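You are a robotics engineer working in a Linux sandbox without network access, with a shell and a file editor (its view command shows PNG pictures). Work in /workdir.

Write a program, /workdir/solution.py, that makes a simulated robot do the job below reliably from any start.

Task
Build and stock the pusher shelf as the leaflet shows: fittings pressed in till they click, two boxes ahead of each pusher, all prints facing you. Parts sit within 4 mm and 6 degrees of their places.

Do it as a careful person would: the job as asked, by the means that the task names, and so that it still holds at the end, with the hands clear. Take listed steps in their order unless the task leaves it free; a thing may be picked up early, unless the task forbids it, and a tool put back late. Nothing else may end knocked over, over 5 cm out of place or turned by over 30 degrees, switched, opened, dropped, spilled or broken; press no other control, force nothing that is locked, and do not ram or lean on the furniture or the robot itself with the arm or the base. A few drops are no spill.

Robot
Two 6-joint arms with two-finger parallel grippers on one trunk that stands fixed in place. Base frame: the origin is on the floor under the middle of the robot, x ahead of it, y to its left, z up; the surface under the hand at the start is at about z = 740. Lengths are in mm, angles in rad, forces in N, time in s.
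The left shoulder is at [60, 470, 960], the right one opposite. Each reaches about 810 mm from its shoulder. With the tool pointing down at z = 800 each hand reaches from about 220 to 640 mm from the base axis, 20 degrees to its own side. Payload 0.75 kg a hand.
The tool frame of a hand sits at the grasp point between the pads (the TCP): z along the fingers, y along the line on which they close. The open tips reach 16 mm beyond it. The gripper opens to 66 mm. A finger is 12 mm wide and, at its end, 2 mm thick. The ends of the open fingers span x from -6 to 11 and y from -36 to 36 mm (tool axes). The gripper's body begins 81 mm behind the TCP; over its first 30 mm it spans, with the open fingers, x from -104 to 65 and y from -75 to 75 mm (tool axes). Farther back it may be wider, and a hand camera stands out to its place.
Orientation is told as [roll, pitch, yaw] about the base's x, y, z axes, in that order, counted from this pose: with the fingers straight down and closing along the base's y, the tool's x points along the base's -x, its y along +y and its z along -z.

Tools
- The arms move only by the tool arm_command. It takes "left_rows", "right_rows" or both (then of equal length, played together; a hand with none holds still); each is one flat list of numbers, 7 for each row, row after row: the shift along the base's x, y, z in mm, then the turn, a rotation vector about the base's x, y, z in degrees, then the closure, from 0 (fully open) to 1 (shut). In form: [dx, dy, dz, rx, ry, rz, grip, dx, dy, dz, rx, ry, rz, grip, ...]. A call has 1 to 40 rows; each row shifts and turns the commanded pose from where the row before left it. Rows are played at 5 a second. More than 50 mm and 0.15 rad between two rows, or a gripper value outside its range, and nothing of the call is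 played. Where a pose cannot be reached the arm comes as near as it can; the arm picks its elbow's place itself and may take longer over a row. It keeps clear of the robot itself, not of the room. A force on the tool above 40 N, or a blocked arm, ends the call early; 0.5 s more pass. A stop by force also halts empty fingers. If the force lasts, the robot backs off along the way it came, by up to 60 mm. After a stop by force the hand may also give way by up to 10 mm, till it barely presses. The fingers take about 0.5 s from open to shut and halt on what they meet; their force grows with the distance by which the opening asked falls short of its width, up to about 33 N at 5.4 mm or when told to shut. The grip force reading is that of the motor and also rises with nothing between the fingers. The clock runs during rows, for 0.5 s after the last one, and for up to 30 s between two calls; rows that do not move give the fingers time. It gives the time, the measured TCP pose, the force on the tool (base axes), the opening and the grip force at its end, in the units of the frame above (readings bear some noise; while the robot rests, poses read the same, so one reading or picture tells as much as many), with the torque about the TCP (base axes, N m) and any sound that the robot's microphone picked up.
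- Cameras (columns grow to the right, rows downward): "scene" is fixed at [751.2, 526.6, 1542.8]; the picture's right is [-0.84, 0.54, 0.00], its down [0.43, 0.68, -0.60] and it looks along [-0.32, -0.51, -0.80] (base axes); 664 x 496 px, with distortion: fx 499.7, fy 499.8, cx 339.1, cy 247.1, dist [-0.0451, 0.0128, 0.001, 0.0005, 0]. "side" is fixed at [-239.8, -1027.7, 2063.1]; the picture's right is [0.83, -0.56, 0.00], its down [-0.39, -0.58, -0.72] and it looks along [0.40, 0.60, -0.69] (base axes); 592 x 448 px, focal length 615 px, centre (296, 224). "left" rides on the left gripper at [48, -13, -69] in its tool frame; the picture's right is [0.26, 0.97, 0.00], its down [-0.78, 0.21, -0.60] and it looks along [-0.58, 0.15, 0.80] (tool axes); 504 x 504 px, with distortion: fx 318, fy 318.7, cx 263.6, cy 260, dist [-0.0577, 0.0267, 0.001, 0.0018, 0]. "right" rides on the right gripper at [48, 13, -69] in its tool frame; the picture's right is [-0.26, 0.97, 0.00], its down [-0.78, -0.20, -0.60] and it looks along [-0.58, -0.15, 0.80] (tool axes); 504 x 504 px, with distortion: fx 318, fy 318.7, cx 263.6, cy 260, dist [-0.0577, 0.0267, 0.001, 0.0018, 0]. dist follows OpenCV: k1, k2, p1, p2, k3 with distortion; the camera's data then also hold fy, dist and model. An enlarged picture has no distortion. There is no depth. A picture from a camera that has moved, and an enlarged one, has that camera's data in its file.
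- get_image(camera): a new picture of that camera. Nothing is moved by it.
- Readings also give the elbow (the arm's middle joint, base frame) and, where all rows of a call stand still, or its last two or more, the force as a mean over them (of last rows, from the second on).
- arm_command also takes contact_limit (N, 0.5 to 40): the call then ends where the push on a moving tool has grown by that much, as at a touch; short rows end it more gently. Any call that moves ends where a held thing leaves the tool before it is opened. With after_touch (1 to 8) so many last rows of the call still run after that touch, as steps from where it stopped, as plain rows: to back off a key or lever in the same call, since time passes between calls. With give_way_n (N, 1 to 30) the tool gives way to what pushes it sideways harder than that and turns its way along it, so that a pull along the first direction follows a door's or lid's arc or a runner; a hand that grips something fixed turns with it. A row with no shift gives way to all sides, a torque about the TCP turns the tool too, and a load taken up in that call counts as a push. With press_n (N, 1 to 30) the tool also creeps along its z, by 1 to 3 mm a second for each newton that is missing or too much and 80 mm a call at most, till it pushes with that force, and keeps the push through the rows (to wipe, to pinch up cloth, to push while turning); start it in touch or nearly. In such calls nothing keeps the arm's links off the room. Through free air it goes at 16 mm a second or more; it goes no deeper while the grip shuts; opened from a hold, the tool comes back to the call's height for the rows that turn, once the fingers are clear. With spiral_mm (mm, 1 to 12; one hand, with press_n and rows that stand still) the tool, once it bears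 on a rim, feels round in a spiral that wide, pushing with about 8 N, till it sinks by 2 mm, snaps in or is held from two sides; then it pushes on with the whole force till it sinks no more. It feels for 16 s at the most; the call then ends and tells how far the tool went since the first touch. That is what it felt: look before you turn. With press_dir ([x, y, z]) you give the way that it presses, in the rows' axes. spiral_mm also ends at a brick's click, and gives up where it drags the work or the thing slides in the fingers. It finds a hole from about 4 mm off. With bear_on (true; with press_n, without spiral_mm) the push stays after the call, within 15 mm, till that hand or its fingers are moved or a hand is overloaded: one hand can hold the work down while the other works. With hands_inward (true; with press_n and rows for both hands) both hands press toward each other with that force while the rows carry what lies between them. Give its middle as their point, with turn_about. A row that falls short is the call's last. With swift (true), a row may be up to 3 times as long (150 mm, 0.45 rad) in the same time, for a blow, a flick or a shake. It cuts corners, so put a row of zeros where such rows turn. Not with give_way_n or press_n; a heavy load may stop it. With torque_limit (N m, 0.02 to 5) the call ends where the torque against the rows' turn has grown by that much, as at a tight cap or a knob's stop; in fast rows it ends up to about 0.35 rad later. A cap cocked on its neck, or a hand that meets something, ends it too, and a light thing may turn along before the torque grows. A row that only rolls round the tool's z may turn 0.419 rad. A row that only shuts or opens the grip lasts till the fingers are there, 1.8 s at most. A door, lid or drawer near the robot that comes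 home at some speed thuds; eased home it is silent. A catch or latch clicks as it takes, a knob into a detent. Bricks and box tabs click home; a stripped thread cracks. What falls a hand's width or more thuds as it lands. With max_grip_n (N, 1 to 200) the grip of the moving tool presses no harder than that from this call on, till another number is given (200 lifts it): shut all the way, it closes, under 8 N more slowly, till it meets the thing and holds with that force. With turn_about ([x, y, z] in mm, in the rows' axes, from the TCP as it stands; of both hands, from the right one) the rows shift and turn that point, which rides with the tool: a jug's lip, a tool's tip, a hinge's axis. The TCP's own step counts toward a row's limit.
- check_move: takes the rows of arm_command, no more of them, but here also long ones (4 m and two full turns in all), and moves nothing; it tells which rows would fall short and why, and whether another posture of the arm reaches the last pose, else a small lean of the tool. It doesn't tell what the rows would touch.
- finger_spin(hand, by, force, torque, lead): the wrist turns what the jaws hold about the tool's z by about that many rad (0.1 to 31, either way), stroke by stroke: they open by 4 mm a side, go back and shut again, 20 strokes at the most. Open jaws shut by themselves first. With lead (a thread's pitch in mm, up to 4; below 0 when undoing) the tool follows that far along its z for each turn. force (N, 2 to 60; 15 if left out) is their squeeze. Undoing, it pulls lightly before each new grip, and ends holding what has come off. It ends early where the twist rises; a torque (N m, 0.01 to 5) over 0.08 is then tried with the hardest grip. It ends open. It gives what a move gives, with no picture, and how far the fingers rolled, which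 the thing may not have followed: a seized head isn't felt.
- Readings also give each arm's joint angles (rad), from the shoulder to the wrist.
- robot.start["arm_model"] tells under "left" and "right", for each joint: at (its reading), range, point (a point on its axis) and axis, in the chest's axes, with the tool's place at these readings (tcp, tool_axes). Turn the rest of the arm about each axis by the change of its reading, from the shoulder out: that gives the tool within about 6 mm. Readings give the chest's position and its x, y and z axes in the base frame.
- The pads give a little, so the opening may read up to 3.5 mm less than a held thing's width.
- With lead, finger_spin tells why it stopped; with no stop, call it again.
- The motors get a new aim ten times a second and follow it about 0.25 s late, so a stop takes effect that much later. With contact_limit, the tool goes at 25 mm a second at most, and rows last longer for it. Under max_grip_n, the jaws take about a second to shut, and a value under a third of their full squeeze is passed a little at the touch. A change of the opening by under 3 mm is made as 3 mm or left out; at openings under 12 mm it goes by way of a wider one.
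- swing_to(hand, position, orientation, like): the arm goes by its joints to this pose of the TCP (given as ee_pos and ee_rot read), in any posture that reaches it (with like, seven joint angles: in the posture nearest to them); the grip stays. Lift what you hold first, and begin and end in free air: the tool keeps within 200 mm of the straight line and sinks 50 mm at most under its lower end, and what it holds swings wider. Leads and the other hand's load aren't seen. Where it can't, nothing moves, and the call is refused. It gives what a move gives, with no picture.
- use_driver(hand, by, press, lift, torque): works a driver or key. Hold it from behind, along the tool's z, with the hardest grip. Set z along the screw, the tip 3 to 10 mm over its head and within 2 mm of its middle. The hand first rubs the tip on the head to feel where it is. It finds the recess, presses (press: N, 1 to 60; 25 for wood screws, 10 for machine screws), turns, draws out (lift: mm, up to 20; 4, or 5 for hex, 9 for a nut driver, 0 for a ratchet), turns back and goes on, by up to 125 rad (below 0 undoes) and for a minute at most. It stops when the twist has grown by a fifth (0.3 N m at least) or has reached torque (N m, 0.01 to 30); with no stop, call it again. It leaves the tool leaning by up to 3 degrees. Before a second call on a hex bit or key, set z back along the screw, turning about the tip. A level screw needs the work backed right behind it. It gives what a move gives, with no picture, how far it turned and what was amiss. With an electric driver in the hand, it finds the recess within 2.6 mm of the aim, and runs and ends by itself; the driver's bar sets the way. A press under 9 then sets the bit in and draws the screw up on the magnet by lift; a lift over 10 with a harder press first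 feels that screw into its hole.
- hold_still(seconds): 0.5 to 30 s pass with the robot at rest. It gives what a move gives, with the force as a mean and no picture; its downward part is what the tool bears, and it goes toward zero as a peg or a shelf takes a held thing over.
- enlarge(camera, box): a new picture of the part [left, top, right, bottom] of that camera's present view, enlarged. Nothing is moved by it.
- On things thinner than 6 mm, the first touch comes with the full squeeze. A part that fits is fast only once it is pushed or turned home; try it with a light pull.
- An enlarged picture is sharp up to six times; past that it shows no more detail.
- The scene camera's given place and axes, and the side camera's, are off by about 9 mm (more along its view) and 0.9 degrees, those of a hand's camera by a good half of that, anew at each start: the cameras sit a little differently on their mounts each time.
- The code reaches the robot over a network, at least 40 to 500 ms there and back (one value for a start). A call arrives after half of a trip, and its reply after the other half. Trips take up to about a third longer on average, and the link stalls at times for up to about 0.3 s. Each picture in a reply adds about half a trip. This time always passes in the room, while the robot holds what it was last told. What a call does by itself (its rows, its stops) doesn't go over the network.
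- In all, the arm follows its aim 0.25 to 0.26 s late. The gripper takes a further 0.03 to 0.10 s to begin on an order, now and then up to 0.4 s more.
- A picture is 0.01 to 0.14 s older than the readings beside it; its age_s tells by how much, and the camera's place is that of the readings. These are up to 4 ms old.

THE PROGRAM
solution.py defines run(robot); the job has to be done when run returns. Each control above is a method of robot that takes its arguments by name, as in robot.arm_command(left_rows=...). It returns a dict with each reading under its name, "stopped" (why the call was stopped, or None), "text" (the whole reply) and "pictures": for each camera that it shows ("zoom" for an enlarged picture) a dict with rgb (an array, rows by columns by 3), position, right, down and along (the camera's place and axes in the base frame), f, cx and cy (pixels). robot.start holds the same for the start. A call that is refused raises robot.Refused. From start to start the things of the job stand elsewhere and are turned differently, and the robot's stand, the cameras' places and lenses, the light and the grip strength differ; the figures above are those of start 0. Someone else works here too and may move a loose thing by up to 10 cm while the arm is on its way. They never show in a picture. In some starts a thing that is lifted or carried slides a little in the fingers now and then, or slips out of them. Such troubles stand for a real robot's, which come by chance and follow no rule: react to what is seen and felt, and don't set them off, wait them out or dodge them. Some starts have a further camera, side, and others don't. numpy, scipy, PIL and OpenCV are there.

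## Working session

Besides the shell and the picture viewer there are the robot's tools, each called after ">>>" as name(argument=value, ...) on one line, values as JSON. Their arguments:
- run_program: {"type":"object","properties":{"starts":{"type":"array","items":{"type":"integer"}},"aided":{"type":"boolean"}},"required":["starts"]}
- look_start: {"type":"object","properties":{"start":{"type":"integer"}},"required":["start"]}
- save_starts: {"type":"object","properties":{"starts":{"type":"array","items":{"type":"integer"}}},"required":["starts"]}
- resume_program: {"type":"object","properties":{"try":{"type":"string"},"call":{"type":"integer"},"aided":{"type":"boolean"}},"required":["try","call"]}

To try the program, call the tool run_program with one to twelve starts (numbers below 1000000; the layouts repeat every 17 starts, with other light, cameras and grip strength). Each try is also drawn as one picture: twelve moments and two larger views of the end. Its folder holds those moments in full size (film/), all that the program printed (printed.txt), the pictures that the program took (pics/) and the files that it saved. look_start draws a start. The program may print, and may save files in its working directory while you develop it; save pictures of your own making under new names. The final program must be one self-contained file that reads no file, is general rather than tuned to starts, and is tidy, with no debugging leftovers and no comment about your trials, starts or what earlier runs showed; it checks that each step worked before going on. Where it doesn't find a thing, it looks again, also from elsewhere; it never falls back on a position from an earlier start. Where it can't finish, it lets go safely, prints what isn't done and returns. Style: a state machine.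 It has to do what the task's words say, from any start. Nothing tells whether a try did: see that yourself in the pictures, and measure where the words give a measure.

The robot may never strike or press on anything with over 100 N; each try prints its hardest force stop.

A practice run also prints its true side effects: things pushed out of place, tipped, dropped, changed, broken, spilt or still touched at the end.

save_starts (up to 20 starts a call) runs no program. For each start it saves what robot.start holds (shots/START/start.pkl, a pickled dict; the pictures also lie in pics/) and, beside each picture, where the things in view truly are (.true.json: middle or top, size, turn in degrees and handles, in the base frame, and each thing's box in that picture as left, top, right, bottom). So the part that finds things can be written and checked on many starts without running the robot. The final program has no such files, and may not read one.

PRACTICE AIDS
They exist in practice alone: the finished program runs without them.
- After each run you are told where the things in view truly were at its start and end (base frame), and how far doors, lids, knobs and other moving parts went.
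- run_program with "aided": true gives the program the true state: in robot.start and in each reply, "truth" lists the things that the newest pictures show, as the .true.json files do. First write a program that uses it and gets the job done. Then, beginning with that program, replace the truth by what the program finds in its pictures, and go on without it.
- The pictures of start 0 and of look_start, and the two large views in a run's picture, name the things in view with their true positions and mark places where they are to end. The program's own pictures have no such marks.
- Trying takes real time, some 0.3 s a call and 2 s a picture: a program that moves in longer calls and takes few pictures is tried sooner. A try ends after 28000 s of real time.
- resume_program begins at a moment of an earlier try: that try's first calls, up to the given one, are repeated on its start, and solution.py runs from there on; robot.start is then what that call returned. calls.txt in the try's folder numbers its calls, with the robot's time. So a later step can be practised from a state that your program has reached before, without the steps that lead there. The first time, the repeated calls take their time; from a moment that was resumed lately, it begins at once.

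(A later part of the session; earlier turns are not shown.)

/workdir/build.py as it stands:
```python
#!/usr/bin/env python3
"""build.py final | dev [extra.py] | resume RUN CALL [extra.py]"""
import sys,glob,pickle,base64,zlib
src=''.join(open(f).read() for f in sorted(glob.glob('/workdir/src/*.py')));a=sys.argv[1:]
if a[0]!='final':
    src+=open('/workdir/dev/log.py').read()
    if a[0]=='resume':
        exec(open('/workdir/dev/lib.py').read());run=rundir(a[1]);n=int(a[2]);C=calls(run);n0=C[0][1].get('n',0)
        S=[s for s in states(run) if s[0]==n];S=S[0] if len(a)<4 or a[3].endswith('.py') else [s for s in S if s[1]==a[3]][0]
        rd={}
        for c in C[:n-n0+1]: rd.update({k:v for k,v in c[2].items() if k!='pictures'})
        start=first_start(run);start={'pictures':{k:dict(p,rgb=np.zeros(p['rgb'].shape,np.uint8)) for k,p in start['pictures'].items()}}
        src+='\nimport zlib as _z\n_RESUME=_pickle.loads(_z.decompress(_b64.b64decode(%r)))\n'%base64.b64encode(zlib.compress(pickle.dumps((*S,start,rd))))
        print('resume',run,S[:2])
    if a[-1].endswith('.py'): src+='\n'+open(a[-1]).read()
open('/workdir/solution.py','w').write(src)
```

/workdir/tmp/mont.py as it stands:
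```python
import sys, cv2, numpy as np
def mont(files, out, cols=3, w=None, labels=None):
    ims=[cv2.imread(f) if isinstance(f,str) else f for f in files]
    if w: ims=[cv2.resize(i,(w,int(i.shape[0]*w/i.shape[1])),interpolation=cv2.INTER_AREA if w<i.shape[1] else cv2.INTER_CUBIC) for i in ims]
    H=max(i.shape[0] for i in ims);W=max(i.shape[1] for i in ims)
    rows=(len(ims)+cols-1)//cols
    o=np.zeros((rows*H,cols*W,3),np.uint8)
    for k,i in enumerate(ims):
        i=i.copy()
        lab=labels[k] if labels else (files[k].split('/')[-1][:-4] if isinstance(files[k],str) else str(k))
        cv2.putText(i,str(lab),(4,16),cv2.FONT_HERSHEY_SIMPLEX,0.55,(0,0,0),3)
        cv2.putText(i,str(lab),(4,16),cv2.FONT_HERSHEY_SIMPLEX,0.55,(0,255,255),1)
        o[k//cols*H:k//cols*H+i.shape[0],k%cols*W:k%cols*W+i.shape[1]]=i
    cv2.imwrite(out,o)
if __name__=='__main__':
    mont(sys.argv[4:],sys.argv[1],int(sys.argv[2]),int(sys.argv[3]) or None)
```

```bash
cd /workdir && cat src/e_plan.py
```

```text
# ---------------------------------------------------------------------------------------------- planning

BUILDER, HELPER = "right", "left"
OTHER = {"left": "right", "right": "left"}
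HOME = {side: solve_joints(side, shift(330, 400 * SIGN[side], 1040) @ TOOL_DOWN) for side in SIGN}
FACING_ROBOT = -90 * DEG
UNFIT = -1000.0

Leg = namedtuple("Leg", "side grip target")
Plan = namedtuple("Plan", "score thing step legs")


def levelled(tools):
    """Tool poses rolled about the fingertips until these are at one height, and kept above the table."""
    roll = np.arctan(tools[..., Z, Y] / np.minimum(tools[..., Z, Z], -1e-6))
    tips = tools @ shift(*TIP) @ turn(X, -roll)
    return shift(z=np.maximum(TABLE - 1 - tips[..., Z, 3] + 4.8 * abs(tips[..., Z, X]), 0)) @ tips @ shift(*-TIP)


def one_grip(family, index):
    return family._replace(pose=family.pose[index], merit=family.merit[index])


class World:
    """Where everything is, and what the arms can do among it."""

    def __init__(self, arms):
        self.arms = arms
        self.deck = self.stand = None
        self.things = []
        self.seats = {}
        self.bounds = np.array([[200.0, -520.0], [850.0, 580.0]])
        self.random = np.random.default_rng(0)

    @property
    def holders(self):
        return {arm.load.thing: arm for arm in self.arms.values() if arm.load}

    @property
    def loose(self):
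        """The parts that are still to be built in and that no hand holds."""
        wanted = {step.kind for step in STEPS}
        return [thing for thing in self.things if thing.kind in wanted and thing not in (*self.seats, *self.holders)]

    def local_pose(self, thing):
        """A thing's pose in the frame of what carries it: a tool, the deck or the table."""
        return self.holders[thing].load.pose if thing in self.holders else self.seats.get(thing, thing.pose)

    def set_local_poses(self, poses):
        """Sets such poses, and moves held and seated things along with what carries them."""
        for thing, pose in poses.items():
            thing.pose = pose
            if thing in self.seats:
                self.seats[thing] = pose
        for thing, arm in self.holders.items():
            arm.load = arm.load._replace(pose=poses.get(thing, arm.load.pose))
            thing.pose = arm.tool @ arm.load.pose
        for thing, seat in self.seats.items():
            thing.pose = self.deck.pose @ seat

    def seat(self, thing, pose):
        self.seats[thing] = pose
        thing.pose = self.deck.pose @ pose

    def obstacles(self, *left_out):
        """The things, and what may stand beyond them to either side."""
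        (_, right), (_, left) = self.bounds
        beyond = blocks(BLACK, (200, 1000, right - 400, right - 45, TABLE, TABLE + 90),
                        (200, 1000, left + 45, left + 400, TABLE, TABLE + 40))
        return join([thing.hull for thing in self.things if thing not in (*left_out, *self.holders)]) + beyond

    # -- single poses and ways between them

    def rate(self, side, ways, opening, obstacles, touched=None):
        """How good each way (a row of tool poses) is: the room around the hand, in the joints, and little lean."""
        joints = solve_joints(side, ways)
        room = joint_room(joints).min(1)
        scores = np.full(len(ways), UNFIT)
        fit_ones = np.flatnonzero((room > 0) & (ways[:, :, Z, Z].max(1) < -0.6))
        body = arm_blocks(side, joints[fit_ones], opening)
        gap = body.gap(obstacles, 8).min(1, initial=8)
        clear = (gap > 0.5) & (HAND.at(ways[fit_ones]).gap(TABLE_TOP + self.deck.hull, 6).min(1, initial=6) > 5)
        if touched:
            clear &= body.gap(touched, 2).min(1, initial=2) > 1
        lean = np.arccos(-ways[fit_ones, -1, Z, Z].clip(-1, 1))
        scores[fit_ones] = np.where(clear, 4 * np.sqrt(abs(gap)) + 20 * np.minimum(room[fit_ones], 0.3) - 7 * lean, UNFIT)
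        return scores

    def route(self, arm, goal):
        """Joint angles that lead the arm clear of everything to its goal, or None."""
        side, start = arm.side, arm.joints
        obstacles = self.obstacles() + TABLE_TOP + self.arms[OTHER[side]].blocks().grown(20)
        ends = arm.blocks(np.array([start, goal])).gap(obstacles, 25)
        lifted = [[solve_joints(side, raised(side, tool_pose(side, end), height)) for height in (0, 40, 90, 150)]
                  for end in (start, goal)]
        ways = [[start, first, last, goal] for first, last in itertools.product(*lifted)]
        ways += [[start, first, via, last, goal] for first, last in itertools.product(lifted[0][1:], lifted[1][1:])
                 for via in (HOME[side], (HOME[side] + (first + last) / 2) / 2)]
        for way in sorted(ways, key=lambda way: norm(np.diff(way, axis=0) * [3, 3, 3, 1, 1, 0.5]).sum()):
            joints = np.concatenate([np.linspace(a, b, int(abs(b - a).max() / 0.03) + 2) for a, b in zip(way, way[1:])])
            tips = apply(tool_pose(side, joints), TIP)
            needed = np.minimum(18, np.minimum(ends[0] - 3 + 0.25 * norm(tips - tips[0]), ends[1] - 3 + 0.25 * norm(tips - tips[-1])))
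            if joint_room(np.array(way[1:-1])).min() > -0.15 and (arm.blocks(joints).gap(obstacles, 20) >= needed).all():
                return [b for a, b in zip(way, way[1:]) if abs(b - a).max() > 1e-4] or [goal]
        return None

    def viewpoint(self, arm, target, azimuth, elevation, distance, roll=0.0, points=None, also=NOTHING):
        """Joint angles from which the hand's camera sees the target about as asked, and sees these points."""
        tried = np.array(list(itertools.product((0, -15, 15, -30, 30, -50, 50), (0, -10, 10, -20, 20), (0, -50, 50, 110), (0, -35, 35))))
        azimuths, elevations, distances, rolls = (tried + (azimuth, elevation, distance, roll)).T
        cameras = (shift(*target) @ turn(Z, azimuths * DEG) @ turn(Y, elevations * DEG) @ shift(x=-distances)
                   @ turn(X, rolls * DEG) @ turn(Y, -18 * DEG) @ make_pose([[0, 0, 1], [1, 0, 0], [0, 1, 0]], (0, 0, 0)))
        joints = solve_joints(arm.side, cameras @ invert(arm.mount))
        costs = norm(tried * [1, 1.3, 0.25, 0.6])
        obstacles = self.obstacles() + TABLE_TOP + also.grown(15)
        best, least = None, np.inf
        for k in (k for k in np.argsort(costs) if joint_room(joints[k]) > 0.08):
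            if costs[k] >= least:
                break
            if arm.blocks(joints[k]).gap(obstacles, 31) > 30:
                hidden = 0
                if points is not None:
                    rays = points - cameras[k, :3, 3]
                    scene = join([thing.parts for thing in self.things]) + also
                    hidden = (scene.trace(cameras[k, :3, 3], unit(rays))[0] < norm(rays) - 3).mean()
                if costs[k] + 120 * hidden < least:
                    best, least = joints[k], costs[k] + 120 * hidden
        return best

    def touch(self, side, thing, point, slide=(0, 0, 0)):
        """The best grip, with its merit, for the shut fingertips to press on a point of a thing and slide it."""
        place = apply(thing.pose, point)
        toward = np.arctan2(*(place - SHOULDER[side])[1::-1])
        way, lean, spin = np.array(list(itertools.product((0, -30, 30), range(0, 51, 5), range(0, 360, 20)))).T * DEG
        tips = turn(Z, toward + way) @ turn(Y, -lean) @ turn(Z, spin) @ TOOL_DOWN
        tools = shift(*place[:2], place[Z] + 4.8 * abs(tips[:, Z, X])) @ tips @ shift(*-TIP)
        under = thing.shape.hull.at(shift(z=-4) @ thing.pose)
        scores = self.rate(side, np.stack([shift(z=30) @ tools, tools], 1), 0, self.obstacles(thing, self.deck), under)
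        scores += np.minimum(self.rate(side, shift(*slide) @ tools[:, None], 0, self.obstacles(thing, self.deck)), 0)
        scores -= 8 * lean + 0.5 * abs(solve_joints(side, tools)[:, 5] - self.arms[side].joints[5])
        return Grip(invert(thing.pose) @ tools[scores.argmax()], 0, 0, scores.max())

    # -- grips

    def pick_scores(self, side, thing, pose, wanted=None):
        """For each family of grips, how well each (wanted) one takes the thing at this pose."""
        scores, obstacles = [], self.obstacles(thing)
        for k, family in enumerate(GRIPS[thing.kind]):
            tools = pose @ family.pose
            chosen = (abs(tools[:, Z, Y]) < 0.2) & (tools[:, Z, Z] < -0.6) & (True if wanted is None else wanted[k] > UNFIT / 2)
            ways = shift(z=np.array([50, 22, 0])) @ levelled(tools[chosen])[:, None]
            scores.append(np.full(len(tools), UNFIT))
            scores[k][chosen] = family.merit[chosen] + self.rate(side, ways, family.opening, obstacles, thing.shape.hull.at(pose))
        return scores

    def seat_scores(self, thing, step, flip):
        """The same for bringing the thing to its seat."""
        poses = self.deck.pose @ way_in(step) @ turn(Z, flip)
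        yielding = [other for other, seat in self.seats.items() if (step.kind, other.kind) == ("fence", "track")
                    or step.kind in BOX_LOOKS and abs(seat[X, 3] - step.seat[X, 3]) < 5]
        obstacles = self.obstacles(thing, self.deck, *yielding)
        scores = [np.full(len(family.pose), UNFIT) for family in GRIPS[thing.kind]]
        for k, family in enumerate(GRIPS[thing.kind][:2 if thing.kind == "track" else 1]):
            scores[k] = family.merit + self.rate(BUILDER, poses @ family.pose[:, None], family.width + 7, obstacles)
        return scores

    @staticmethod
    def best_grip(thing, *score_lists):
        sums = [sum(scores) for scores in zip(*score_lists)]
        k = int(np.argmax([scores.max() for scores in sums]))
        return sums[k].max(), one_grip(GRIPS[thing.kind][k], sums[k].argmax())

    @staticmethod
    def good_grips(thing, scores, count):
        ranked = sorted(((score, k, i) for k, family in enumerate(scores) for i, score in enumerate(family)
                         if score > UNFIT / 2), reverse=True)
        return [(score, one_grip(GRIPS[thing.kind][k], i)) for score, k, i in ranked[:count]]

    # -- whole transfers

    def spots(self, thing, obstacles, sides):
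        """Free places within these arms' reach where the thing could lie as it does now, the best first."""
        places = self.random.uniform(*self.bounds, (12000, 2))
        reaches = np.array([norm(places - SHOULDER[side][:2]) for side in sides])
        yaws = self.random.integers(0, 4, len(places)) * np.pi / 2 + self.random.choice([0, 0, 0, -0.3, 0.3, 0.75], len(places))
        poses = on_table(*places.T, yaws) @ max(thing.shape.rests, key=lambda rest: rest[Z, :3] @ thing.pose[Z, :3])
        corners = np.array([apply(poses, corner)[:, :2] for corner in thing.shape.hull.corners().reshape(-1, 3)])
        inside = ((corners >= self.bounds[0]) & (corners <= self.bounds[1])).all((0, 2)) & (reaches.max(0) < 700)
        gaps = thing.shape.hull.at(poses[inside]).gap(obstacles, 30)
        costs = np.maximum(reaches, 540).sum(0)[inside] + 0.1 * norm(places[inside] - thing.pose[:2, 3]) - 3 * gaps
        return [poses[inside][k] for k in np.argsort(costs)[:1500] if gaps[k] > 11]

    def plan_by_table(self, thing, seats=None, keep_out=NOTHING):
        """Puts the thing down where the builder can take it for its seat; without seats, just out of the way."""
        best = Plan(UNFIT, thing, None, [])
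        for side in SIGN:
            picks = self.pick_scores(side, thing, thing.pose)
            if max(map(np.max, picks)) < UNFIT / 2:
                continue
            tested = 0
            for pose in self.spots(thing, self.obstacles(thing) + keep_out, (side, BUILDER if seats else side))[:400]:
                score, grip = self.best_grip(thing, picks, self.pick_scores(side, thing, pose, picks))
                if seats and score > best.score:
                    score = min(score, max(self.best_grip(thing, seat, self.pick_scores(BUILDER, thing, pose, seat))[0] for seat in seats))
                if score > best.score:
                    best = Plan(score, thing, None, [Leg(side, grip, pose)])
                tested += best.score > UNFIT / 2
                if tested > 50:
                    break
        return best

    def plan_drag(self, thing):
        """Draws a flat thing with a fingertip to where a hand can take it."""
        best = Plan(UNFIT, thing, None, [])
        middle = thing.shape.hull.poses[-1, :3, 3] + thing.shape.hull.halves[-1] * np.round(thing.pose[Z, :3])
        for side, bearing, length in itertools.product(SIGN, np.arange(0, 360, 20) * DEG, (50, 90, 130, 170)):
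            slide = length * np.array([np.cos(bearing), np.sin(bearing), 0])
            poses = between(thing.pose, shift(*slide) @ thing.pose, 8)
            gaps = thing.shape.hull.at(poses).gap(self.obstacles(thing), 25)
            score = max(map(np.max, self.pick_scores(side, thing, poses[-1]))) + 0.3 * gaps[2:].min() - length / 40
            if score > best.score and gaps.min() > min(8, gaps[0] - 1):
                grip = self.touch(side, thing, middle, slide)
                if grip.merit > UNFIT / 2:
                    best = Plan(score, thing, None, [Leg(side, grip, poses)])
        return best

    def meeting(self, thing, grips):
        """The best pose in the air for the thing to pass between hands with these grips, and its score."""
        left, right = (grips[side].pose[:3, Z] for side in ("left", "right"))
        down, across = unit(left + right), unit(right - left)
        upright = make_pose([np.cross(across, -down), across, -down], (0, 0, 0))
        middle = np.mean([apply(grip.pose, TIP) for grip in grips.values()], 0)
        x, y, yaw, pitch, roll = np.array(list(itertools.product(
            (380, 470), (-40, 40), (-0.7, -0.35, 0, 0.35, 0.7), (0, -0.35, -0.7), (-0.4, 0, 0.4)))).T
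        poses = shift(x, y, TABLE + 190) @ turn(Z, yaw) @ turn(Y, pitch) @ turn(X, roll) @ upright @ shift(*-middle)
        joints = {side: solve_joints(side, (poses @ grip.pose)[:, None] @ shift(z=np.array([0, -70]))) for side, grip in grips.items()}
        room = np.minimum(*(joint_room(way).min(1) for way in joints.values()))
        for k in (k for k in np.argsort(-room)[:6] if room[k] > 0.05):
            bodies = [arm_blocks(side, joints[side][k, 0], grips[side].opening) for side in SIGN]
            if (bodies[0].gap(bodies[1], 8) > 7
                    and (bodies[0] + bodies[1] + thing.shape.hull.at(poses[k])).gap(self.obstacles(thing), 26) > 25):
                return 20 * min(room[k], 0.3), poses[k]
        return UNFIT, None

    def handovers(self, thing, giver, held, taken):
        """Ways to pass the thing from one of the held grips to one of the taken ones: score, both grips, pose."""
        pairs = []
        for (first, give), (second, take) in itertools.product(held, taken):
            if -0.5 < give.pose[:3, Z] @ take.pose[:3, Z] < 0.62 and norm(apply(give.pose, TIP) - apply(take.pose, TIP)) > 25:
                pairs.append((first + second, give, take))
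        found = []
        for score, give, take in sorted(pairs, key=lambda pair: -pair[0])[:400]:
            hands = [(fingers(grip.opening) + HAND).at(grip.pose) for grip in (give, take)]
            gap = hands[0].gap(hands[1], 25)
            if gap > 10:
                room, pose = self.meeting(thing, {giver: give, OTHER[giver]: take})
                if pose is not None:
                    found.append((score + room + 0.3 * gap - 13.5, give, take, pose))
                if len(found) > 12:
                    break
        return found

    def plan_by_hand(self, thing, step, picks, seat, flip):
        """Passes the thing from the helper to the builder; if need be from the builder to the helper first."""
        target = step.seat @ turn(Z, flip)
        finals = self.good_grips(thing, seat, 40)
        plans = [Plan(score, thing, step, [Leg(HELPER, give, pose), Leg(BUILDER, take, target)]) for score, give, take, pose
                 in self.handovers(thing, HELPER, self.good_grips(thing, picks[HELPER], 80), finals)]
        if not plans and max(map(np.max, picks[BUILDER])) > UNFIT / 2:
            every = self.good_grips(thing, [family.merit + self.random.uniform(8, 14, len(family.merit))
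                                            for family in GRIPS[thing.kind]], 400)
            for score, middle, take, second in self.handovers(thing, HELPER, every, finals[:10]):
                plans += [Plan(min(score, other) - 5, thing, step,
                               [Leg(BUILDER, give, first), Leg(HELPER, middle, second), Leg(BUILDER, take, target)])
                          for other, give, _, first in self.handovers(thing, BUILDER, self.good_grips(thing, picks[BUILDER], 40), [(12, middle)])]
        return max(plans, key=lambda plan: plan.score, default=Plan(UNFIT, thing, step, []))

    def plan_part(self, steps, things, direct_only=False):
        """The best plan to bring one of the things toward the seat of one of the steps."""
        flips = (0, np.pi) if things[0].kind in REVERSIBLE else (0,)
        seats = [(step, flip, self.seat_scores(things[0], step, flip)) for step in steps for flip in flips]
        seats = [entry for entry in seats if max(map(np.max, entry[2])) > UNFIT / 2]
        picks = {thing: {side: self.pick_scores(side, thing, thing.pose) for side in SIGN} for thing in things}
        plans = [Plan(UNFIT, None, None, [])]
        for thing, (step, flip, seat) in itertools.product(things, seats):
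            score, grip = self.best_grip(thing, picks[thing][BUILDER], seat)
            plans.append(Plan(score, thing, step, [Leg(BUILDER, grip, step.seat @ turn(Z, flip))]))
        for thing in sorted(things, key=lambda thing: -max(map(np.max, picks[thing][HELPER] + picks[thing][BUILDER]))):
            if direct_only or not seats or max(plan.score for plan in plans) > 14:
                break
            first = [entry for entry in seats if entry[0] is seats[0][0]]
            if thing.pose[Z, Z] > 0.9 and thing.kind not in IN_STAND:
                plan = self.plan_by_table(thing, [seat for _, _, seat in first])
                plans.append(plan._replace(score=plan.score - 4 - 10 * thing.moves))
            if max(plan.score for plan in plans) < 14:
                for step, flip, seat in first:
                    plan = self.plan_by_hand(thing, step, picks[thing], seat, flip)
                    plans.append(plan._replace(score=plan.score - 8))
        if seats and not direct_only and max(plan.score for plan in plans) < UNFIT / 2:
            plans += [self.plan_drag(thing) for thing in things if thing.hull.corners()[..., Z].max() < TABLE + 20]
        best = max(plans, key=lambda plan: plan.score)
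        return best if best.score > UNFIT / 2 else None

    # -- the deck's place

    @staticmethod
    def stretch(deck_poses):
        """How far the builder has to reach for the far side of the deck."""
        return norm(apply(deck_poses, (DIVIDER_X[0], -10, 0))[..., :2] - SHOULDER[BUILDER][:2])

    @property
    def deck_is_placed(self):
        return (self.stretch(self.deck.pose) < 655 and abs(wrap(yaw_of(self.deck.pose) - FACING_ROBOT)) < 4 * DEG
                and self.deck.hull.gap(self.stand.hull, 20) > 8)

    def deck_way(self):
        """Poses that slide and turn the deck to a place within reach; for each, the things in its way."""
        (x, y), yaw = self.deck.pose[:2, 3], yaw_of(self.deck.pose)
        angle = wrap(FACING_ROBOT - yaw)
        hull = self.deck.shape.hull
        fixed = join([thing.hull for thing in self.things if thing.kind in ("stand", "leaflet")])
        loose = [thing for thing in self.loose if thing.kind not in IN_STAND]
        grid = np.array(list(itertools.product(np.arange(380, 660, 12.0), np.arange(-240, 140, 15.0))))
        goals = on_table(*grid.T, FACING_ROBOT)
        ends = grid[(self.stretch(goals) < 642) & (hull.at(goals).gap(fixed, 25) > 22)]
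        pivots = np.array([[x, y]])
        if abs(angle) > 12 * DEG:
            turning = hull.at(on_table(grid[:, :1], grid[:, 1:], yaw + np.linspace(0, angle, 9))).gap(fixed, 30).min(1)
            pivots = np.concatenate([pivots, grid[turning > min(12, turning.max() - 2)]])

        def way(pivot, end):
            marks = np.array([(x, y, yaw), (*pivot, yaw), (*pivot, yaw + angle), (*end, yaw + angle)])
            marks = marks[[0, 3]] if len(pivots) == 1 else marks
            return on_table(*np.concatenate([marks[:1]] + [np.linspace(a, b, int(norm((b - a) * [1, 1, 145]) / 12) + 2)[1:]
                                                            for a, b in zip(marks, marks[1:])]).T)

        def length(pivot, end):
            return norm(pivot - (x, y)) + norm(end - pivot) + 0.8 * max(self.stretch(on_table(*end, FACING_ROBOT)), 600)

        options = [(pivot, end) for pivot in pivots for end in sorted(ends, key=lambda end: length(pivot, end))[:60 // len(pivots) + 2]]
        best, least = None, np.inf
        for pivot, end in sorted(options, key=lambda option: length(*option))[:300]:
            poses = way(pivot, end)
            swept = hull.at(poses)
            gaps = swept.gap(fixed, 8)
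            if length(pivot, end) < least and gaps.min() >= min(7, gaps[0] - 1):
                gaps = np.array([swept.gap(thing.hull, 14) for thing in loose])
                blocked = gaps < np.minimum(13, gaps[:, :1] - 1)
                cost = length(pivot, end) + sum((50 if thing.kind == "track" else 110) * row.any() for thing, row in zip(loose, blocked))
                if cost < least:
                    best, least = (poses, [[loose[i] for i in np.flatnonzero(column)] for column in blocked.T]), cost
        if best is None:
            raise Trouble("there is no room to bring the deck within reach")
        return best

    def plan_stroke(self, poses):
        """The hand and grip that take the deck farthest along these poses, and the poses that they manage."""
        riders = join([thing.shape.hull.at(seat) for thing, seat in self.seats.items()])
        obstacles, plans = self.obstacles(self.deck, *self.seats), []
        for side, family in itertools.product(SIGN, GRIPS["deck"]):
            usable = np.flatnonzero((fingers(family.opening) + HAND).at(family.pose).gap(riders, 3) > 2)
            ways = poses @ family.pose[usable, None]
            counts = np.cumprod(joint_room(solve_joints(side, ways)) > 0.05, 1).sum(1)
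            marks = np.linspace(0, np.maximum(counts - 1, 0), 7, axis=1).astype(int)
            ways, ends = ways[np.arange(len(ways))[:, None], marks], poses[marks[:, -1]]
            levers, travel = apply(ways[:, 0], TIP)[:, :2] - poses[0, :2, 3], unit(ends[:, :2, 3] - poses[0, :2, 3])
            askew = (abs(levers[:, X] * travel[:, Y] - levers[:, Y] * travel[:, X])
                     + 2 * norm(levers) * np.minimum(abs(wrap(yaw_of(ends) - yaw_of(poses[0]))), 0.4))
            scores = 0.5 * self.rate(side, np.concatenate([shift(z=40) @ ways[:, :1], ways], 1), family.opening, obstacles)
            scores += 14 * counts / len(poses) + family.merit[usable] - askew / 8 + UNFIT * (counts < min(4, len(poses)))
            plans += [Plan(scores[k], self.deck, None, [Leg(side, one_grip(family, usable[k]), poses[:counts[k]])])
                      for k in np.flatnonzero(scores > UNFIT / 4)]
        return max(plans, key=lambda plan: plan.score, default=None)

    def plan_clearing(self, things, keep_out):
        """Takes one of the things out of a zone, or else takes away a box that fills its only place."""
        boxes = [thing for thing in self.loose if thing.kind in BOX_LOOKS]
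        for thing in things:
            plan = self.plan_by_table(thing, keep_out=keep_out)
            if plan.score > UNFIT / 2:
                return plan
        for thing, box in itertools.product(things, boxes):
            if box is not thing and box.moves < 2:
                without = copy.copy(self)
                without.things = [other for other in self.things if other is not box]
                wish = without.plan_by_table(thing, keep_out=keep_out)
                if wish.score > UNFIT / 2:
                    places = [thing.shape.hull.at(pose).grown(15) for pose in (thing.pose, wish.legs[0].target)]
                    plan = self.plan_by_table(box, keep_out=keep_out + join(places))
                    if plan.score > UNFIT / 2:
                        return plan
        return None

    def plan_deck(self, track_steps):
        """What to do next to get the deck to its place: slide it, or clear its way."""
        poses, blockers = self.deck_way()
        free = next((k for k, things in enumerate(blockers) if things), len(poses))
        if free == len(poses):
            return self.plan_stroke(poses)
        in_the_way = list(dict.fromkeys(thing for things in blockers for thing in things))
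        tracks = [thing for thing in in_the_way if thing.kind == "track"]
        squared = abs(wrap(yaw_of(poses[0]) - FACING_ROBOT)) < 6 * DEG
        seating = self.plan_part(track_steps, tracks, direct_only=True) if tracks and squared else None
        if seating and seating.score > 25:
            return seating
        swept = join([self.deck.shape.hull.at(pose).grown(4) for pose in (*poses[::2], poses[-1])])
        return self.plan_clearing(in_the_way, swept) or free > 4 and self.plan_stroke(poses[:free - 1]) or seating
```

```bash
cd /workdir && cat dev/log.py dev/lib.py; ls dev tmp | head -100; ls runs | tail -12
```

```text
import pickle as _pickle, time as _time, traceback as _tb, io as _io, base64 as _b64, sys as _sys
np.set_printoptions(suppress=True, precision=1, linewidth=200)
class _P(_pickle.Pickler):
    def persistent_id(s, o):
        if isinstance(o, type) and globals().get(o.__name__) is o and o.__name__ not in ('Counter',): return 'c:' + o.__name__
        if isinstance(o, Link): return 'link'
        if isinstance(o, Shape): return 's:' + [k for k, v in SHAPES.items() if v is o][0]
def _dumps(job):
    f = _io.BytesIO(); _P(f).dump(dict(job.__dict__, clicks=job.link.clicks)); return f.getvalue()
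def _loads(job, data):
    class U(_pickle.Unpickler):
        def persistent_load(s, i): return job.link if i == 'link' else globals()[i[2:]] if i[0] == 'c' else SHAPES[i[2:]]
    job.__dict__.update(U(_io.BytesIO(data)).load()); job.link.clicks = job.__dict__.pop('clicks')
class _Logger:
    def __init__(s, robot, n=0):
        s.r = robot; s.start = robot.start; s.Refused = robot.Refused; s.n = n; s.f = open('calls.pkl', 'wb'); s.t = 0
        s.put(('start', {'n': n}, robot.start))
    def put(s, item):
        name, kw, r = item; r = dict(r)
        if 'pictures' in r:
            r['pictures'] = {k: dict(p, rgb=cv2.imencode('.png', p['rgb'])[1]) for k, p in r['pictures'].items() if name in ('start', 'get_image', 'enlarge')}
        _pickle.dump((name, kw, r), s.f); s.f.flush()
    def __getattr__(s, name):
        def f(**kw):
            r = getattr(s.r, name)(**kw); s.n += 1; s.put((name, kw, r)); s.t = r.get('time', s.t)
            if r.get('heard'): _say('      heard', r['heard'])
            return r
        return f
_LOG = [None, None]
def _say(*a, **k):
    if _LOG[0]: print(*a, **k, file=_LOG[0], flush=True)
def _wrap(cls, name, before=None, after=None):
    inner = getattr(cls, name)
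    def f(s, *a, **kw):
        t = _time.process_time(); b = before and before(s, *a, **kw)
        try: r = inner(s, *a, **kw)
        except Trouble as e:
            if cls is Job: _say('  TROUBLE in', name, e)
            raise
        if after: after(s, r, b, _time.process_time() - t, *a, **kw)
        return r
    f.__name__ = name; setattr(cls, name, f)
def _n(): return getattr(_LOG[1], 'n', 0)
def _state(name):
    def before(job):
        p = job.plan; d = ''
        if name == 'reach': d = '%s %s score %.0f at %s legs %s' % (p.thing.kind, p.step and p.step.name, p.score, p.thing.middle, [(l.side, l.grip.width, round(float(np.arccos(-l.grip.pose[2, 2].clip(-1, 1)) / DEG))) for l in p.legs])
        _say('[%d t=%.0f] %s %s' % (_n(), getattr(_LOG[1], 't', 0), name, d))
        if isinstance(_LOG[1], _Logger):
            with open('states.pkl', 'ab') as f: _pickle.dump((_n(), name, _dumps(job)), f)
    def after(job, r, b, t):
        if name == 'survey':
            for th in job.world.things: _say('    ', th.kind, th.middle, round(yaw_of(th.pose) / DEG), 'UNREAD' * (th in job.unread))
            _say('     offsets', [a.offsets / DEG for a in job.arms.values()], 'cpu %.0f' % t)
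    _wrap(Job, name, before, after)
for _s in 'calibrate survey choose reach pick drag slide_deck hand_over set_down insert stock press_home step_done search recover read_box inspect give_up park'.split():
    if hasattr(Job, _s): _state(_s)
def _m0(e, views, fr, reaches):
    return {t: t.pose for t in fr}
def _m1(e, r, b, t, views, fr, reaches):
    first = next(iter(fr)); held = [a for a in e.arms.values() if a.load]
    d = difference(b[first], first.pose)
    if len(fr) == 1 and reaches is FAR: return _say('      try %d' % (100 * r[first]), d[:3], end='')
    _say('    %d measure %s d=%s' % (_n(), ' '.join('%s%d' % (k.kind[:2], 100 * v) for k, v in r.items()), d * [1, 1, 1, 57, 57, 57]), 'drift', *[((e.arms[v.side].offsets - e.arms[v.side].usual_offsets) * 1e3).round().astype(int) for v in views],
         *['hand %s' % (difference(np.eye(4), shift(*-TIP) @ a.load.pose @ a.load.grip.pose @ shift(*TIP)) * [1, 1, 1, 57, 57, 57]) for a in held], '%.1fs' % t)
_wrap(Eyes, 'measure', _m0, _m1)
_wrap(Job, 'sight', None, lambda j, r, b, t, th, *a: _say('      sight', difference(j.plan.legs[-1].target, r) * [1, 1, 1, 57, 57, 57]))
_wrap(Arm, 'home_in', lambda s, *a, **k: _n(), lambda s, r, b, t, *a, **k: _say('    %d home_in %d moves left %s' % (_n(), _n() - b, r)))
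_wrap(Arm, 'push', None, lambda s, r, b, t, *a, **k: _say('    %d push F %s tip %s' % (_n(), s.reading('contact_force'), apply(s.tool, TIP))))
_wrap(Arm, 'ease', None, lambda s, r, b, t, *a, **k: _say('    %d ease F %s tip %s' % (_n(), s.reading('contact_force'), apply(s.tool, TIP))))
_wrap(Arm, 'take', None, lambda s, r, b, t, *a, **k: _say('    %d take width %.1f tip %s' % (_n(), s.width, apply(s.tool, TIP))))
_RESUME = None
_STOP = None
def run(robot):
    _LOG[0] = open('log.txt', 'w'); _LOG[1] = _Logger(robot, _RESUME[0] if _RESUME else 0)
    job = Job(_LOG[1]); state = None
    if _STOP: _STOP(job)
    if _RESUME:
        job.link.readings.update(_RESUME[4]); _LOG[1].start = _RESUME[3]; job.link.readings.update(robot.start)
        _loads(job, _RESUME[2]); state = getattr(job, _RESUME[1])
    try: job.run(state)
    except Exception: _say(_tb.format_exc()); print(_tb.format_exc()[-600:])
    _say('END', _n(), _LOG[1].t)
import sys,pickle,glob,json,os,time
sys.path.insert(0,'/workdir/tmp')
from mont import mont
for _f in sorted(glob.glob('/workdir/src/*.py')): exec(compile(open(_f).read(),_f,'exec'))
np.set_printoptions(suppress=True,precision=2,linewidth=170)
def rundir(run): return run if os.path.isdir(run) else sorted(glob.glob(f'/workdir/runs/*{run}')+glob.glob(f'/workdir/runs/{run}_*'))[-1]
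def states(run):
    f=open(rundir(run)+'/states.pkl','rb');out=[]
    while True:
        try: out.append(pickle.load(f))
        except Exception: return out
def start_no(run): return int(rundir(run).split('start')[-1].split('_')[0])
def first_start(run):
    for d in sorted(glob.glob(f'/workdir/runs/*_start{start_no(run)}'))[::-1]:
        if os.path.exists(d+'/calls.pkl'):
            n,kw,r=pickle.load(open(d+'/calls.pkl','rb'))
            if not kw.get('n'):
                for p in r['pictures'].values(): p['rgb']=cv2.imdecode(p['rgb'],1)
                return r
def calls(run):
    run=rundir(run)
    f=open(run+'/calls.pkl','rb');out=[]
    while True:
        try: n,kw,r=pickle.load(f)
        except Exception: return out
        for p in r.get('pictures',{}).values(): p['rgb']=cv2.imdecode(p['rgb'],1)
        out.append((n,kw,r))
def bgr(rgb,g=0.75): return (255*(rgb[:,:,::-1]/255.)**g).astype(np.uint8)
def truths(st):
    out={}
    for f in glob.glob(f'/workdir/shots/{st}/pics/*.true.json'):
        for t in json.load(open(f))['things']: out[t['name'],tuple(t['centre'])]=t
    return list(out.values())
class FakeRobot:
    def __init__(s,start): s.start=start
def replay(run):
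    """yields (index, name, kw, reply, link, arms) with the link's readings kept up to date"""
    C=calls(run);link=Link(FakeRobot(C[0][2]));arms={s:Arm(link,s) for s in SIGN}
    for i,(n,kw,r) in enumerate(C):
        link.readings.update(r);yield i,n,kw,r,link,arms
KIND={'deck':'deck','track':'track','divider':'divider','fence':'fence','strip':'strip','eye':'teal','neck':'purple','hand':'orange'}
def true_thing(t):
    kind=[v for k,v in KIND.items() if k in t['name']][0];c=t['centre'];R=turn(Z,t['yaw']*DEG)
    if kind=='divider' and t['tilt']>45: P=shift(*c)@R@turn(Y,98.4*DEG)@shift(z=-22)
    elif kind=='track': P=shift(c[0],c[1],t['foot_top_z'][0])@R
    else: P=shift(*c)@R@shift(z=-t['size'][2]/2)
    return Thing(kind,P)
def overlay(v,things,k=1,around=(),mask=False):
    im=cv2.resize(bgr(v.image),None,fx=k,fy=k,interpolation=cv2.INTER_CUBIC)
    if mask:
        m=cv2.resize(v.free,None,fx=k,fy=k,interpolation=cv2.INTER_NEAREST);cs,_=cv2.findContours(m,cv2.RETR_LIST,cv2.CHAIN_APPROX_SIMPLE);cv2.drawContours(im,cs,-1,(255,0,255),1)
    scene=join([t.parts for t in (*things,*around)])+TABLE_TOP+v.others
    for t in things:
        a,b,st=t.outline(v,scene)
        for a,b,s in zip(v.project(apply(t.pose,a)),v.project(apply(t.pose,b)),norm(st)):
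            a,b=(a+.5)*k-.5,(b+.5)*k-.5
            cv2.line(im,tuple(((a*.8+b*.2)*16).astype(int)),tuple(((b*.8+a*.2)*16).astype(int)),(0,255,0) if s>.4 else (0,0,255),1,cv2.LINE_AA,4)
    return im
def load_survey():
    O=pickle.load(open('/workdir/tmp/survey.pkl','rb'));R={}
    for st,(V,D) in O.items():
        L=[]
        for d in V:
            v=View.__new__(View);v.__dict__.update(d);v.image=v.image.astype(np.float32);L.append(v)
        R[st]=(L,D)
    return R
def centre(t): return t.hull.corners().mean((0,1))
def err(t,T):
    c=[u for u in T if u.kind==t.kind]
    if not c: return None
    u=min(c,key=lambda u:norm(centre(u)-centre(t)));d=difference(u.pose,t.pose);a=norm(d[3:])
    if t.kind in BOX_LOOKS or t.kind in('divider','fence'): a=min(a,norm(difference(u.pose@turn(Z,np.pi),t.pose)[3:]))
    return centre(t)-centre(u),a/DEG
def crop(v,t,around=(),k=3,size=300,plain=False):
    im=overlay(v,[] if plain else [t],k,around);p=v.project(t.hull.corners().reshape(-1,3));c=(p.min(0)+p.max(0))/2*k;r=(p.max(0)-p.min(0)).max()/2*k+16
    return cv2.resize(cv2.getRectSubPix(im,(int(2*r),int(2*r)),tuple(map(float,c))),(size,size),interpolation=cv2.INTER_AREA)
def align(K,T):
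    """moves the true things into the frame of the found ones"""
    A=[];B=[]
    for k in K:
        c=[u for u in T if u.kind==k.kind]
        if c:
            u=min(c,key=lambda u:norm(centre(u)-centre(k)))
            if norm(centre(u)-centre(k))<25: A.append(centre(u)[:2]);B.append(centre(k)[:2])
    A,B=np.array(A),np.array(B);a,b=A-A.mean(0),B-B.mean(0);th=np.arctan2((a[:,0]*b[:,1]-a[:,1]*b[:,0]).sum(),(a*b).sum())
    G=shift(*B.mean(0))@turn(Z,th)@shift(*-A.mean(0))
    for t in T: t.pose=G@t.pose
    return G
COL={'teal':(160,160,0),'purple':(200,0,130),'orange':(0,130,255),'deck':(0,0,0),'track':(100,100,100),'divider':(255,120,0),'fence':(0,160,0),'strip':(0,0,255),'stand':(0,160,220),'flag':(0,200,200),'leaflet':(180,180,180)}
def top(things,k=0.36,extra=()):
    im=np.full((int(700*k),int(1100*k),3),255,np.uint8);px=lambda P:np.c_[(550-P[:,1])*k,(880-P[:,0])*k].astype(np.int32)
    for h in SHOULDER: cv2.circle(im,tuple(map(int,px(SHOULDER[h][None])[0])),int(600*k),(220,220,220),1)
    for B,c in [(t.hull,COL[t.kind]) for t in things]+[(b,(0,0,255)) for b in extra]:
        for C in B.corners(): cv2.polylines(im,[cv2.convexHull(px(C))],True,c,1,cv2.LINE_AA)
    for t in things:
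        if t.kind=='deck': cv2.polylines(im,[px(apply(t.pose,[(-114,-85,0),(114,-85,0)]))],True,(0,0,0),2,cv2.LINE_AA)
    cv2.rectangle(im,(0,0),(im.shape[1]-1,im.shape[0]-1),(0,0,0))
    return im
exec(open('/workdir/dev/log.py').read().replace('def run(robot)','def dev_run(robot)'))
class Replayer:
    """plays the logged replies back, from a call number on"""
    Refused=ZeroDivisionError
    def __init__(s,run,n=None):
        s.C=calls(run);s.n0=s.C[0][1].get('n',0);s.n=s.n0 if n is None else n;s.start=first_start(run);s.t=0
    def readings(s):
        rd={}
        for c in s.C[:s.n-s.n0+1]: rd.update(c[2])
        return rd
    def __getattr__(s,name):
        def f(**kw):
            s.n+=1
            if s.n-s.n0>=len(s.C): raise StopIteration
            c=s.C[s.n-s.n0]
            if c[0]!=name: raise StopIteration(f'diverged at {s.n}: {name} vs {c[0]}')
            return c[2]
        return f
def job_at(run,n,name=None):
    """job as it was at the start of the last state begun at or before call n; returns job, state"""
    S=[s for s in states(run) if s[0]<=n and (name is None or s[1]==name)][-1];R=Replayer(run,S[0]);job=Job(R);job.link.readings.update(R.readings());_loads(job,S[2]);_LOG[1]=R
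    return job,getattr(job,S[1])
def load_sv(st):
    V,K=pickle.load(open(f'/workdir/tmp/sv{st}.pkl','rb'));L=[]
    for d in V:
        v=View.__new__(View);v.__dict__.update(d);v.image=v.image.astype(np.float32);v.others=NOTHING;L.append(v)
    return L,[Thing(*k) for k in K]
dev:
chk.py
collect.py
lib.py
log.py
t1.py
t2.py
t3.py
t4.py
t5.py
t6.py
t7.py
t8.py
t9.py
tplan.py

tmp:
a.png
b.png
c.png
cal1.pkl
cal1.py
cal2.py
cal3.py
cal4.py
d.png
e.py
fing.py
fing2.py
k.py
lay.py
m1.py
meas.py
mont.py
plot.py
rect.py
show.py
st.py
stop.py
survey.pkl
sv0.pkl
sv1.pkl
sv2.pkl
sv3.pkl
sv4.pkl
sv5.pkl
sv6.pkl
sv7.pkl
sv8.pkl
top.py
truecam.pkl
v0.py
039_start6
039_start7
039_start8
040_start0
040_start1
040_start2
040_start3
040_start4
040_start5
040_start6
040_start7
040_start8
```

```bash
cd /workdir && ./build.py dev && python3 -c "import ast;ast.parse(open('solution.py').read())"
```

```text
(no output)
```

>>> run_program(starts=[0,2,4,6])

```text
start 0: the program ran to its end; ended at 260 s after 143 calls; force stops 0; side effects: push track2 is still touched; picture: runs/041_start0/film.png
truly, at the start (base frame, mm): pusher shelf deck middle [493.0, -25.0, 748.0], turned -90.0 degrees; eye cream box middle [364.0, 176.0, 781.0], turned -174.0 degrees; eye cream box middle [455.0, -206.0, 781.0], turned -36.0 degrees; neck cream box middle [609.0, 360.0, 781.0], turned 85.0 degrees; neck cream box middle [392.0, -316.0, 781.0], turned 159.0 degrees; hand cream box middle [335.0, 313.0, 781.0], turned 103.0 degrees; hand cream box middle [294.0, -343.0, 781.0], turned -167.0 degrees; price strip middle [288.0, -48.0, 764.0], turned -84.0 degrees; lane divider middle [557.0, 194.0, 745.0], turned 132.0 degrees; lane divider middle [629.0, 57.0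, 745.0], turned -3.0 degrees; lane divider middle [411.0, 274.0, 745.0], turned 162.0 degrees; lane divider middle [533.0, 292.0, 762.0], turned -86.0 degrees; front fence middle [328.0, -44.0, 771.0], turned -84.0 degrees; pusher track middle [585.0, -178.0, 750.0], turned 97.0 degrees; pusher track middle [570.0, -254.0, 750.0], turned -96.0 degrees; pusher track middle [498.0, -364.0, 751.0], turned -155.0 degrees
truly, at the end (base frame, mm): pusher shelf deck middle [467.0, -72.0, 748.0], turned -89.0 degrees; eye cream box middle [364.0, 176.0, 781.0], turned -174.0 degrees; eye cream box middle [445.0, -243.0, 781.0], turned -180.0 degrees; neck cream box middle [609.0, 360.0, 781.0], turned 85.0 degrees; neck cream box middle [392.0, -316.0, 781.0], turned 159.0 degrees; hand cream box middle [335.0, 313.0, 781.0], turned 103.0 degrees; hand cream box middle [294.0, -343.0, 781.0], turned -167.0 degrees; price strip middle [288.0, -48.0, 764.0], turned -84.0 degrees; lane divider middle [557.0, 194.0, 745.0], turned 132.0 degrees; lane divider middle [629.0, 57.0, 745.0], turned -3.0 degrees; lane divider middle [411.0, 274.0, 745.0], turned 162.0 degrees; lane divider middle [533.0, 292.0, 762.0], turned -86.0 degrees; front fence middle [328.0, -44.0, 771.0], turned -84.0 degrees; pusher track middle [381.0, -401.0, 751.0], turned -73.0 degrees; pusher track middle [570.0, -254.0, 750.0], turned -96.0 degrees; pusher track middle [484.0, -113.0, 785.0], turned -89.0 degrees
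):
  File "solution.py", line 2048, in run
    try: job.run(state)
         ~~~~~~~^^^^^^^
  File "solution.py", line 1616, in run
    state = state()
  File "solution.py", line 2003, in f
    try: r = inner(s, *a, **kw)
             ~~~~~^^^^^^^^^^^^^
  File "solution.py", line 1885, in insert
    self.sight(thing, afresh=True)
    ~~~~~~~~~~^^^^^^^^^^^^^^^^^^^^
  File "solution.py", line 2007, in f
    if after: after(s, r, b, _time.process_time() - t, *a, **kw)
              ~~~~~^^^^^^^^^^^^^^^^^^^^^^^^^^^^^^^^^^^^^^^^^^^^^
TypeError: <lambda>() got an unexpected keyword argument 'afresh'

start 2: the program ran to its end; ended at 364 s after 207 calls; force stops 0; side effects: push track1 is still touched; picture: runs/041_start2/film.png
truly, at the start (base frame, mm): pusher shelf deck middle [564.0, -88.0, 748.0], turned -179.0 degrees; eye cream box middle [689.0, 229.0, 781.0], turned 90.0 degrees; eye cream box middle [490.0, -354.0, 781.0], turned 37.0 degrees; neck cream box middle [329.0, 235.0, 781.0], turned -15.0 degrees; neck cream box middle [366.0, -291.0, 781.0], turned -84.0 degrees; hand cream box middle [431.0, 305.0, 781.0], turned 48.0 degrees; hand cream box middle [304.0, -256.0, 781.0], turned 12.0 degrees; price strip middle [347.0, -53.0, 764.0], turned -96.0 degrees; lane divider middle [598.0, 121.0, 762.0], turned -97.0 degrees; lane divider middle [345.0, 141.0, 745.0], turned 87.0 degrees; lane divider middle [628.0, 76.0, 762.0], turned -92.0 degrees; lane divider middle [473.0, 214.0, 762.0], turned -88.0 degrees; front fence middle [387.0, -57.0, 771.0], turned -96.0 degrees; pusher track middle [375.0, -406.0, 750.0], turned -64.0 degrees; pusher track middle [518.0, -258.0, 750.0], turned 124.0 degrees; pusher track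 middle [652.0, -305.0, 750.0], turned 18.0 degrees
truly, at the end (base frame, mm): pusher shelf deck middle [524.0, -134.0, 748.0], turned -92.0 degrees; eye cream box middle [689.0, 229.0, 781.0], turned 90.0 degrees; eye cream box middle [490.0, -354.0, 781.0], turned 37.0 degrees; neck cream box middle [329.0, 235.0, 781.0], turned -15.0 degrees; neck cream box middle [366.0, -291.0, 781.0], turned -84.0 degrees; hand cream box middle [431.0, 305.0, 781.0], turned 48.0 degrees; hand cream box middle [304.0, -256.0, 781.0], turned 12.0 degrees; price strip middle [347.0, -53.0, 764.0], turned -96.0 degrees; lane divider middle [598.0, 121.0, 762.0], turned -97.0 degrees; lane divider middle [345.0, 141.0, 745.0], turned 87.0 degrees; lane divider middle [628.0, 76.0, 762.0], turned -92.0 degrees; lane divider middle [473.0, 214.0, 762.0], turned -88.0 degrees; front fence middle [387.0, -57.0, 771.0], turned -96.0 degrees; pusher track middle [375.0, -406.0, 750.0], turned -64.0 degrees; pusher track middle [537.0, -179.0, 790.0], turned -91.0 degrees; pusher track middle [484.0, -280.0, 750.0], turned 90.0 degrees
):
  File "solution.py", line 2048, in run
    try: job.run(state)
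         ~~~~~~~^^^^^^^
  File "solution.py", line 1616, in run
    state = state()
  File "solution.py", line 2003, in f
    try: r = inner(s, *a, **kw)
             ~~~~~^^^^^^^^^^^^^
  File "solution.py", line 1885, in insert
    self.sight(thing, afresh=True)
    ~~~~~~~~~~^^^^^^^^^^^^^^^^^^^^
  File "solution.py", line 2007, in f
    if after: after(s, r, b, _time.process_time() - t, *a, **kw)
              ~~~~~^^^^^^^^^^^^^^^^^^^^^^^^^^^^^^^^^^^^^^^^^^^^^
TypeError: <lambda>() got an unexpected keyword argument 'afresh'

start 4: the program ran to its end; ended at 101 s after 62 calls; force stops 0; side effects: none; picture: runs/041_start4/film.png
truly, at the start (base frame, mm): pusher shelf deck middle [564.0, -68.0, 748.0], turned -93.0 degrees; eye cream box middle [314.0, 235.0, 781.0], turned 94.0 degrees; eye cream box middle [295.0, -350.0, 781.0], turned 99.0 degrees; neck cream box middle [438.0, 301.0, 781.0], turned -83.0 degrees; neck cream box middle [367.0, -356.0, 781.0], turned 80.0 degrees; hand cream box middle [518.0, 307.0, 781.0], turned 13.0 degrees; hand cream box middle [328.0, -230.0, 781.0], turned 49.0 degrees; price strip middle [364.0, -16.0, 764.0], turned -83.0 degrees; lane divider middle [408.0, 187.0, 745.0], turned 6.0 degrees; lane divider middle [561.0, 117.0, 762.0], turned -77.0 degrees; lane divider middle [636.0, 254.0, 745.0], turned -2.0 degrees; lane divider middle [525.0, 216.0, 762.0], turned -95.0 degrees; front fence middle [404.0, -11.0, 771.0], turned -83.0 degrees; pusher track middle [495.0, -227.0, 750.0], turned -91.0 degrees; pusher track middle [633.0, -321.0, 750.0], turned 135.0 degrees; pusher track middle [465.0, -427.0, 751.0], turned 160.0 degrees
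truly, at the end (base frame, mm): pusher shelf deck middle [564.0, -68.0, 748.0], turned -93.0 degrees; eye cream box middle [314.0, 235.0, 781.0], turned 94.0 degrees; eye cream box middle [295.0, -350.0, 781.0], turned 99.0 degrees; neck cream box middle [438.0, 301.0, 781.0], turned -83.0 degrees; neck cream box middle [367.0, -356.0, 781.0], turned 80.0 degrees; hand cream box middle [518.0, 307.0, 781.0], turned 13.0 degrees; hand cream box middle [328.0, -230.0, 781.0], turned 49.0 degrees; price strip middle [364.0, -16.0, 764.0], turned -83.0 degrees; lane divider middle [408.0, 187.0, 745.0], turned 6.0 degrees; lane divider middle [561.0, 117.0, 762.0], turned -77.0 degrees; lane divider middle [636.0, 254.0, 745.0], turned -2.0 degrees; lane divider middle [525.0, 216.0, 762.0], turned -95.0 degrees; front fence middle [404.0, -11.0, 771.0], turned -83.0 degrees; pusher track middle [495.0, -227.0, 750.0], turned -91.0 degrees; pusher track middle [633.0, -321.0, 750.0], turned 135.0 degrees; pusher track middle [465.0, -427.0, 751.0], turned 160.0 degrees
Trouble: the stand is not to be seen

start 6: the program ran to its end; ended at 268 s after 172 calls; force stops 0; side effects: push track1 is still touched; picture: runs/041_start6/film.png
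truly, at the start (base frame, mm): pusher shelf deck middle [560.0, 14.0, 748.0], turned -88.0 degrees; eye cream box middle [300.0, 296.0, 781.0], turned -141.0 degrees; eye cream box middle [420.0, -205.0, 781.0], turned -93.0 degrees; neck cream box middle [411.0, 285.0, 781.0], turned -31.0 degrees; neck cream box middle [377.0, -276.0, 781.0], turned 145.0 degrees; hand cream box middle [554.0, 402.0, 781.0], turned -21.0 degrees; hand cream box middle [323.0, -190.0, 781.0], turned 148.0 degrees; price strip middle [295.0, 102.0, 764.0], turned -81.0 degrees; lane divider middle [625.0, 241.0, 745.0], turned 1.0 degrees; lane divider middle [463.0, 217.0, 762.0], turned -86.0 degrees; lane divider middle [423.0, 59.0, 745.0], turned 176.0 degrees; lane divider middle [425.0, 353.0, 762.0], turned -89.0 degrees; front fence middle [334.0, 108.0, 771.0], turned -81.0 degrees; pusher track middle [584.0, -155.0, 750.0], turned -86.0 degrees; pusher track middle [548.0, -224.0, 750.0], turned -86.0 degrees; pusher track middle [491.0, -323.0, 751.0], turned 42.0 degrees
truly, at the end (base frame, mm): pusher shelf deck middle [544.0, -159.0, 748.0], turned -91.0 degrees; eye cream box middle [300.0, 296.0, 781.0], turned -141.0 degrees; eye cream box middle [420.0, -205.0, 781.0], turned -93.0 degrees; neck cream box middle [411.0, 285.0, 781.0], turned -31.0 degrees; neck cream box middle [377.0, -276.0, 781.0], turned 145.0 degrees; hand cream box middle [554.0, 402.0, 781.0], turned -21.0 degrees; hand cream box middle [323.0, -190.0, 781.0], turned 148.0 degrees; price strip middle [295.0, 102.0, 764.0], turned -81.0 degrees; lane divider middle [625.0, 241.0, 745.0], turned 1.0 degrees; lane divider middle [463.0, 217.0, 762.0], turned -86.0 degrees; lane divider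 middle [423.0, 59.0, 745.0], turned 176.0 degrees; lane divider middle [425.0, 353.0, 762.0], turned -89.0 degrees; front fence middle [334.0, 108.0, 771.0], turned -81.0 degrees; pusher track middle [348.0, -110.0, 750.0], turned -91.0 degrees; pusher track middle [554.0, -205.0, 775.0], turned -91.0 degrees; pusher track middle [566.0, -348.0, 751.0], turned 72.0 degrees
):
  File "solution.py", line 2048, in run
    try: job.run(state)
         ~~~~~~~^^^^^^^
  File "solution.py", line 1616, in run
    state = state()
  File "solution.py", line 2003, in f
    try: r = inner(s, *a, **kw)
             ~~~~~^^^^^^^^^^^^^
  File "solution.py", line 1885, in insert
    self.sight(thing, afresh=True)
    ~~~~~~~~~~^^^^^^^^^^^^^^^^^^^^
  File "solution.py", line 2007, in f
    if after: after(s, r, b, _time.process_time() - t, *a, **kw)
              ~~~~~^^^^^^^^^^^^^^^^^^^^^^^^^^^^^^^^^^^^^^^^^^^^^
TypeError: <lambda>() got an unexpected keyword argument 'afresh'
```

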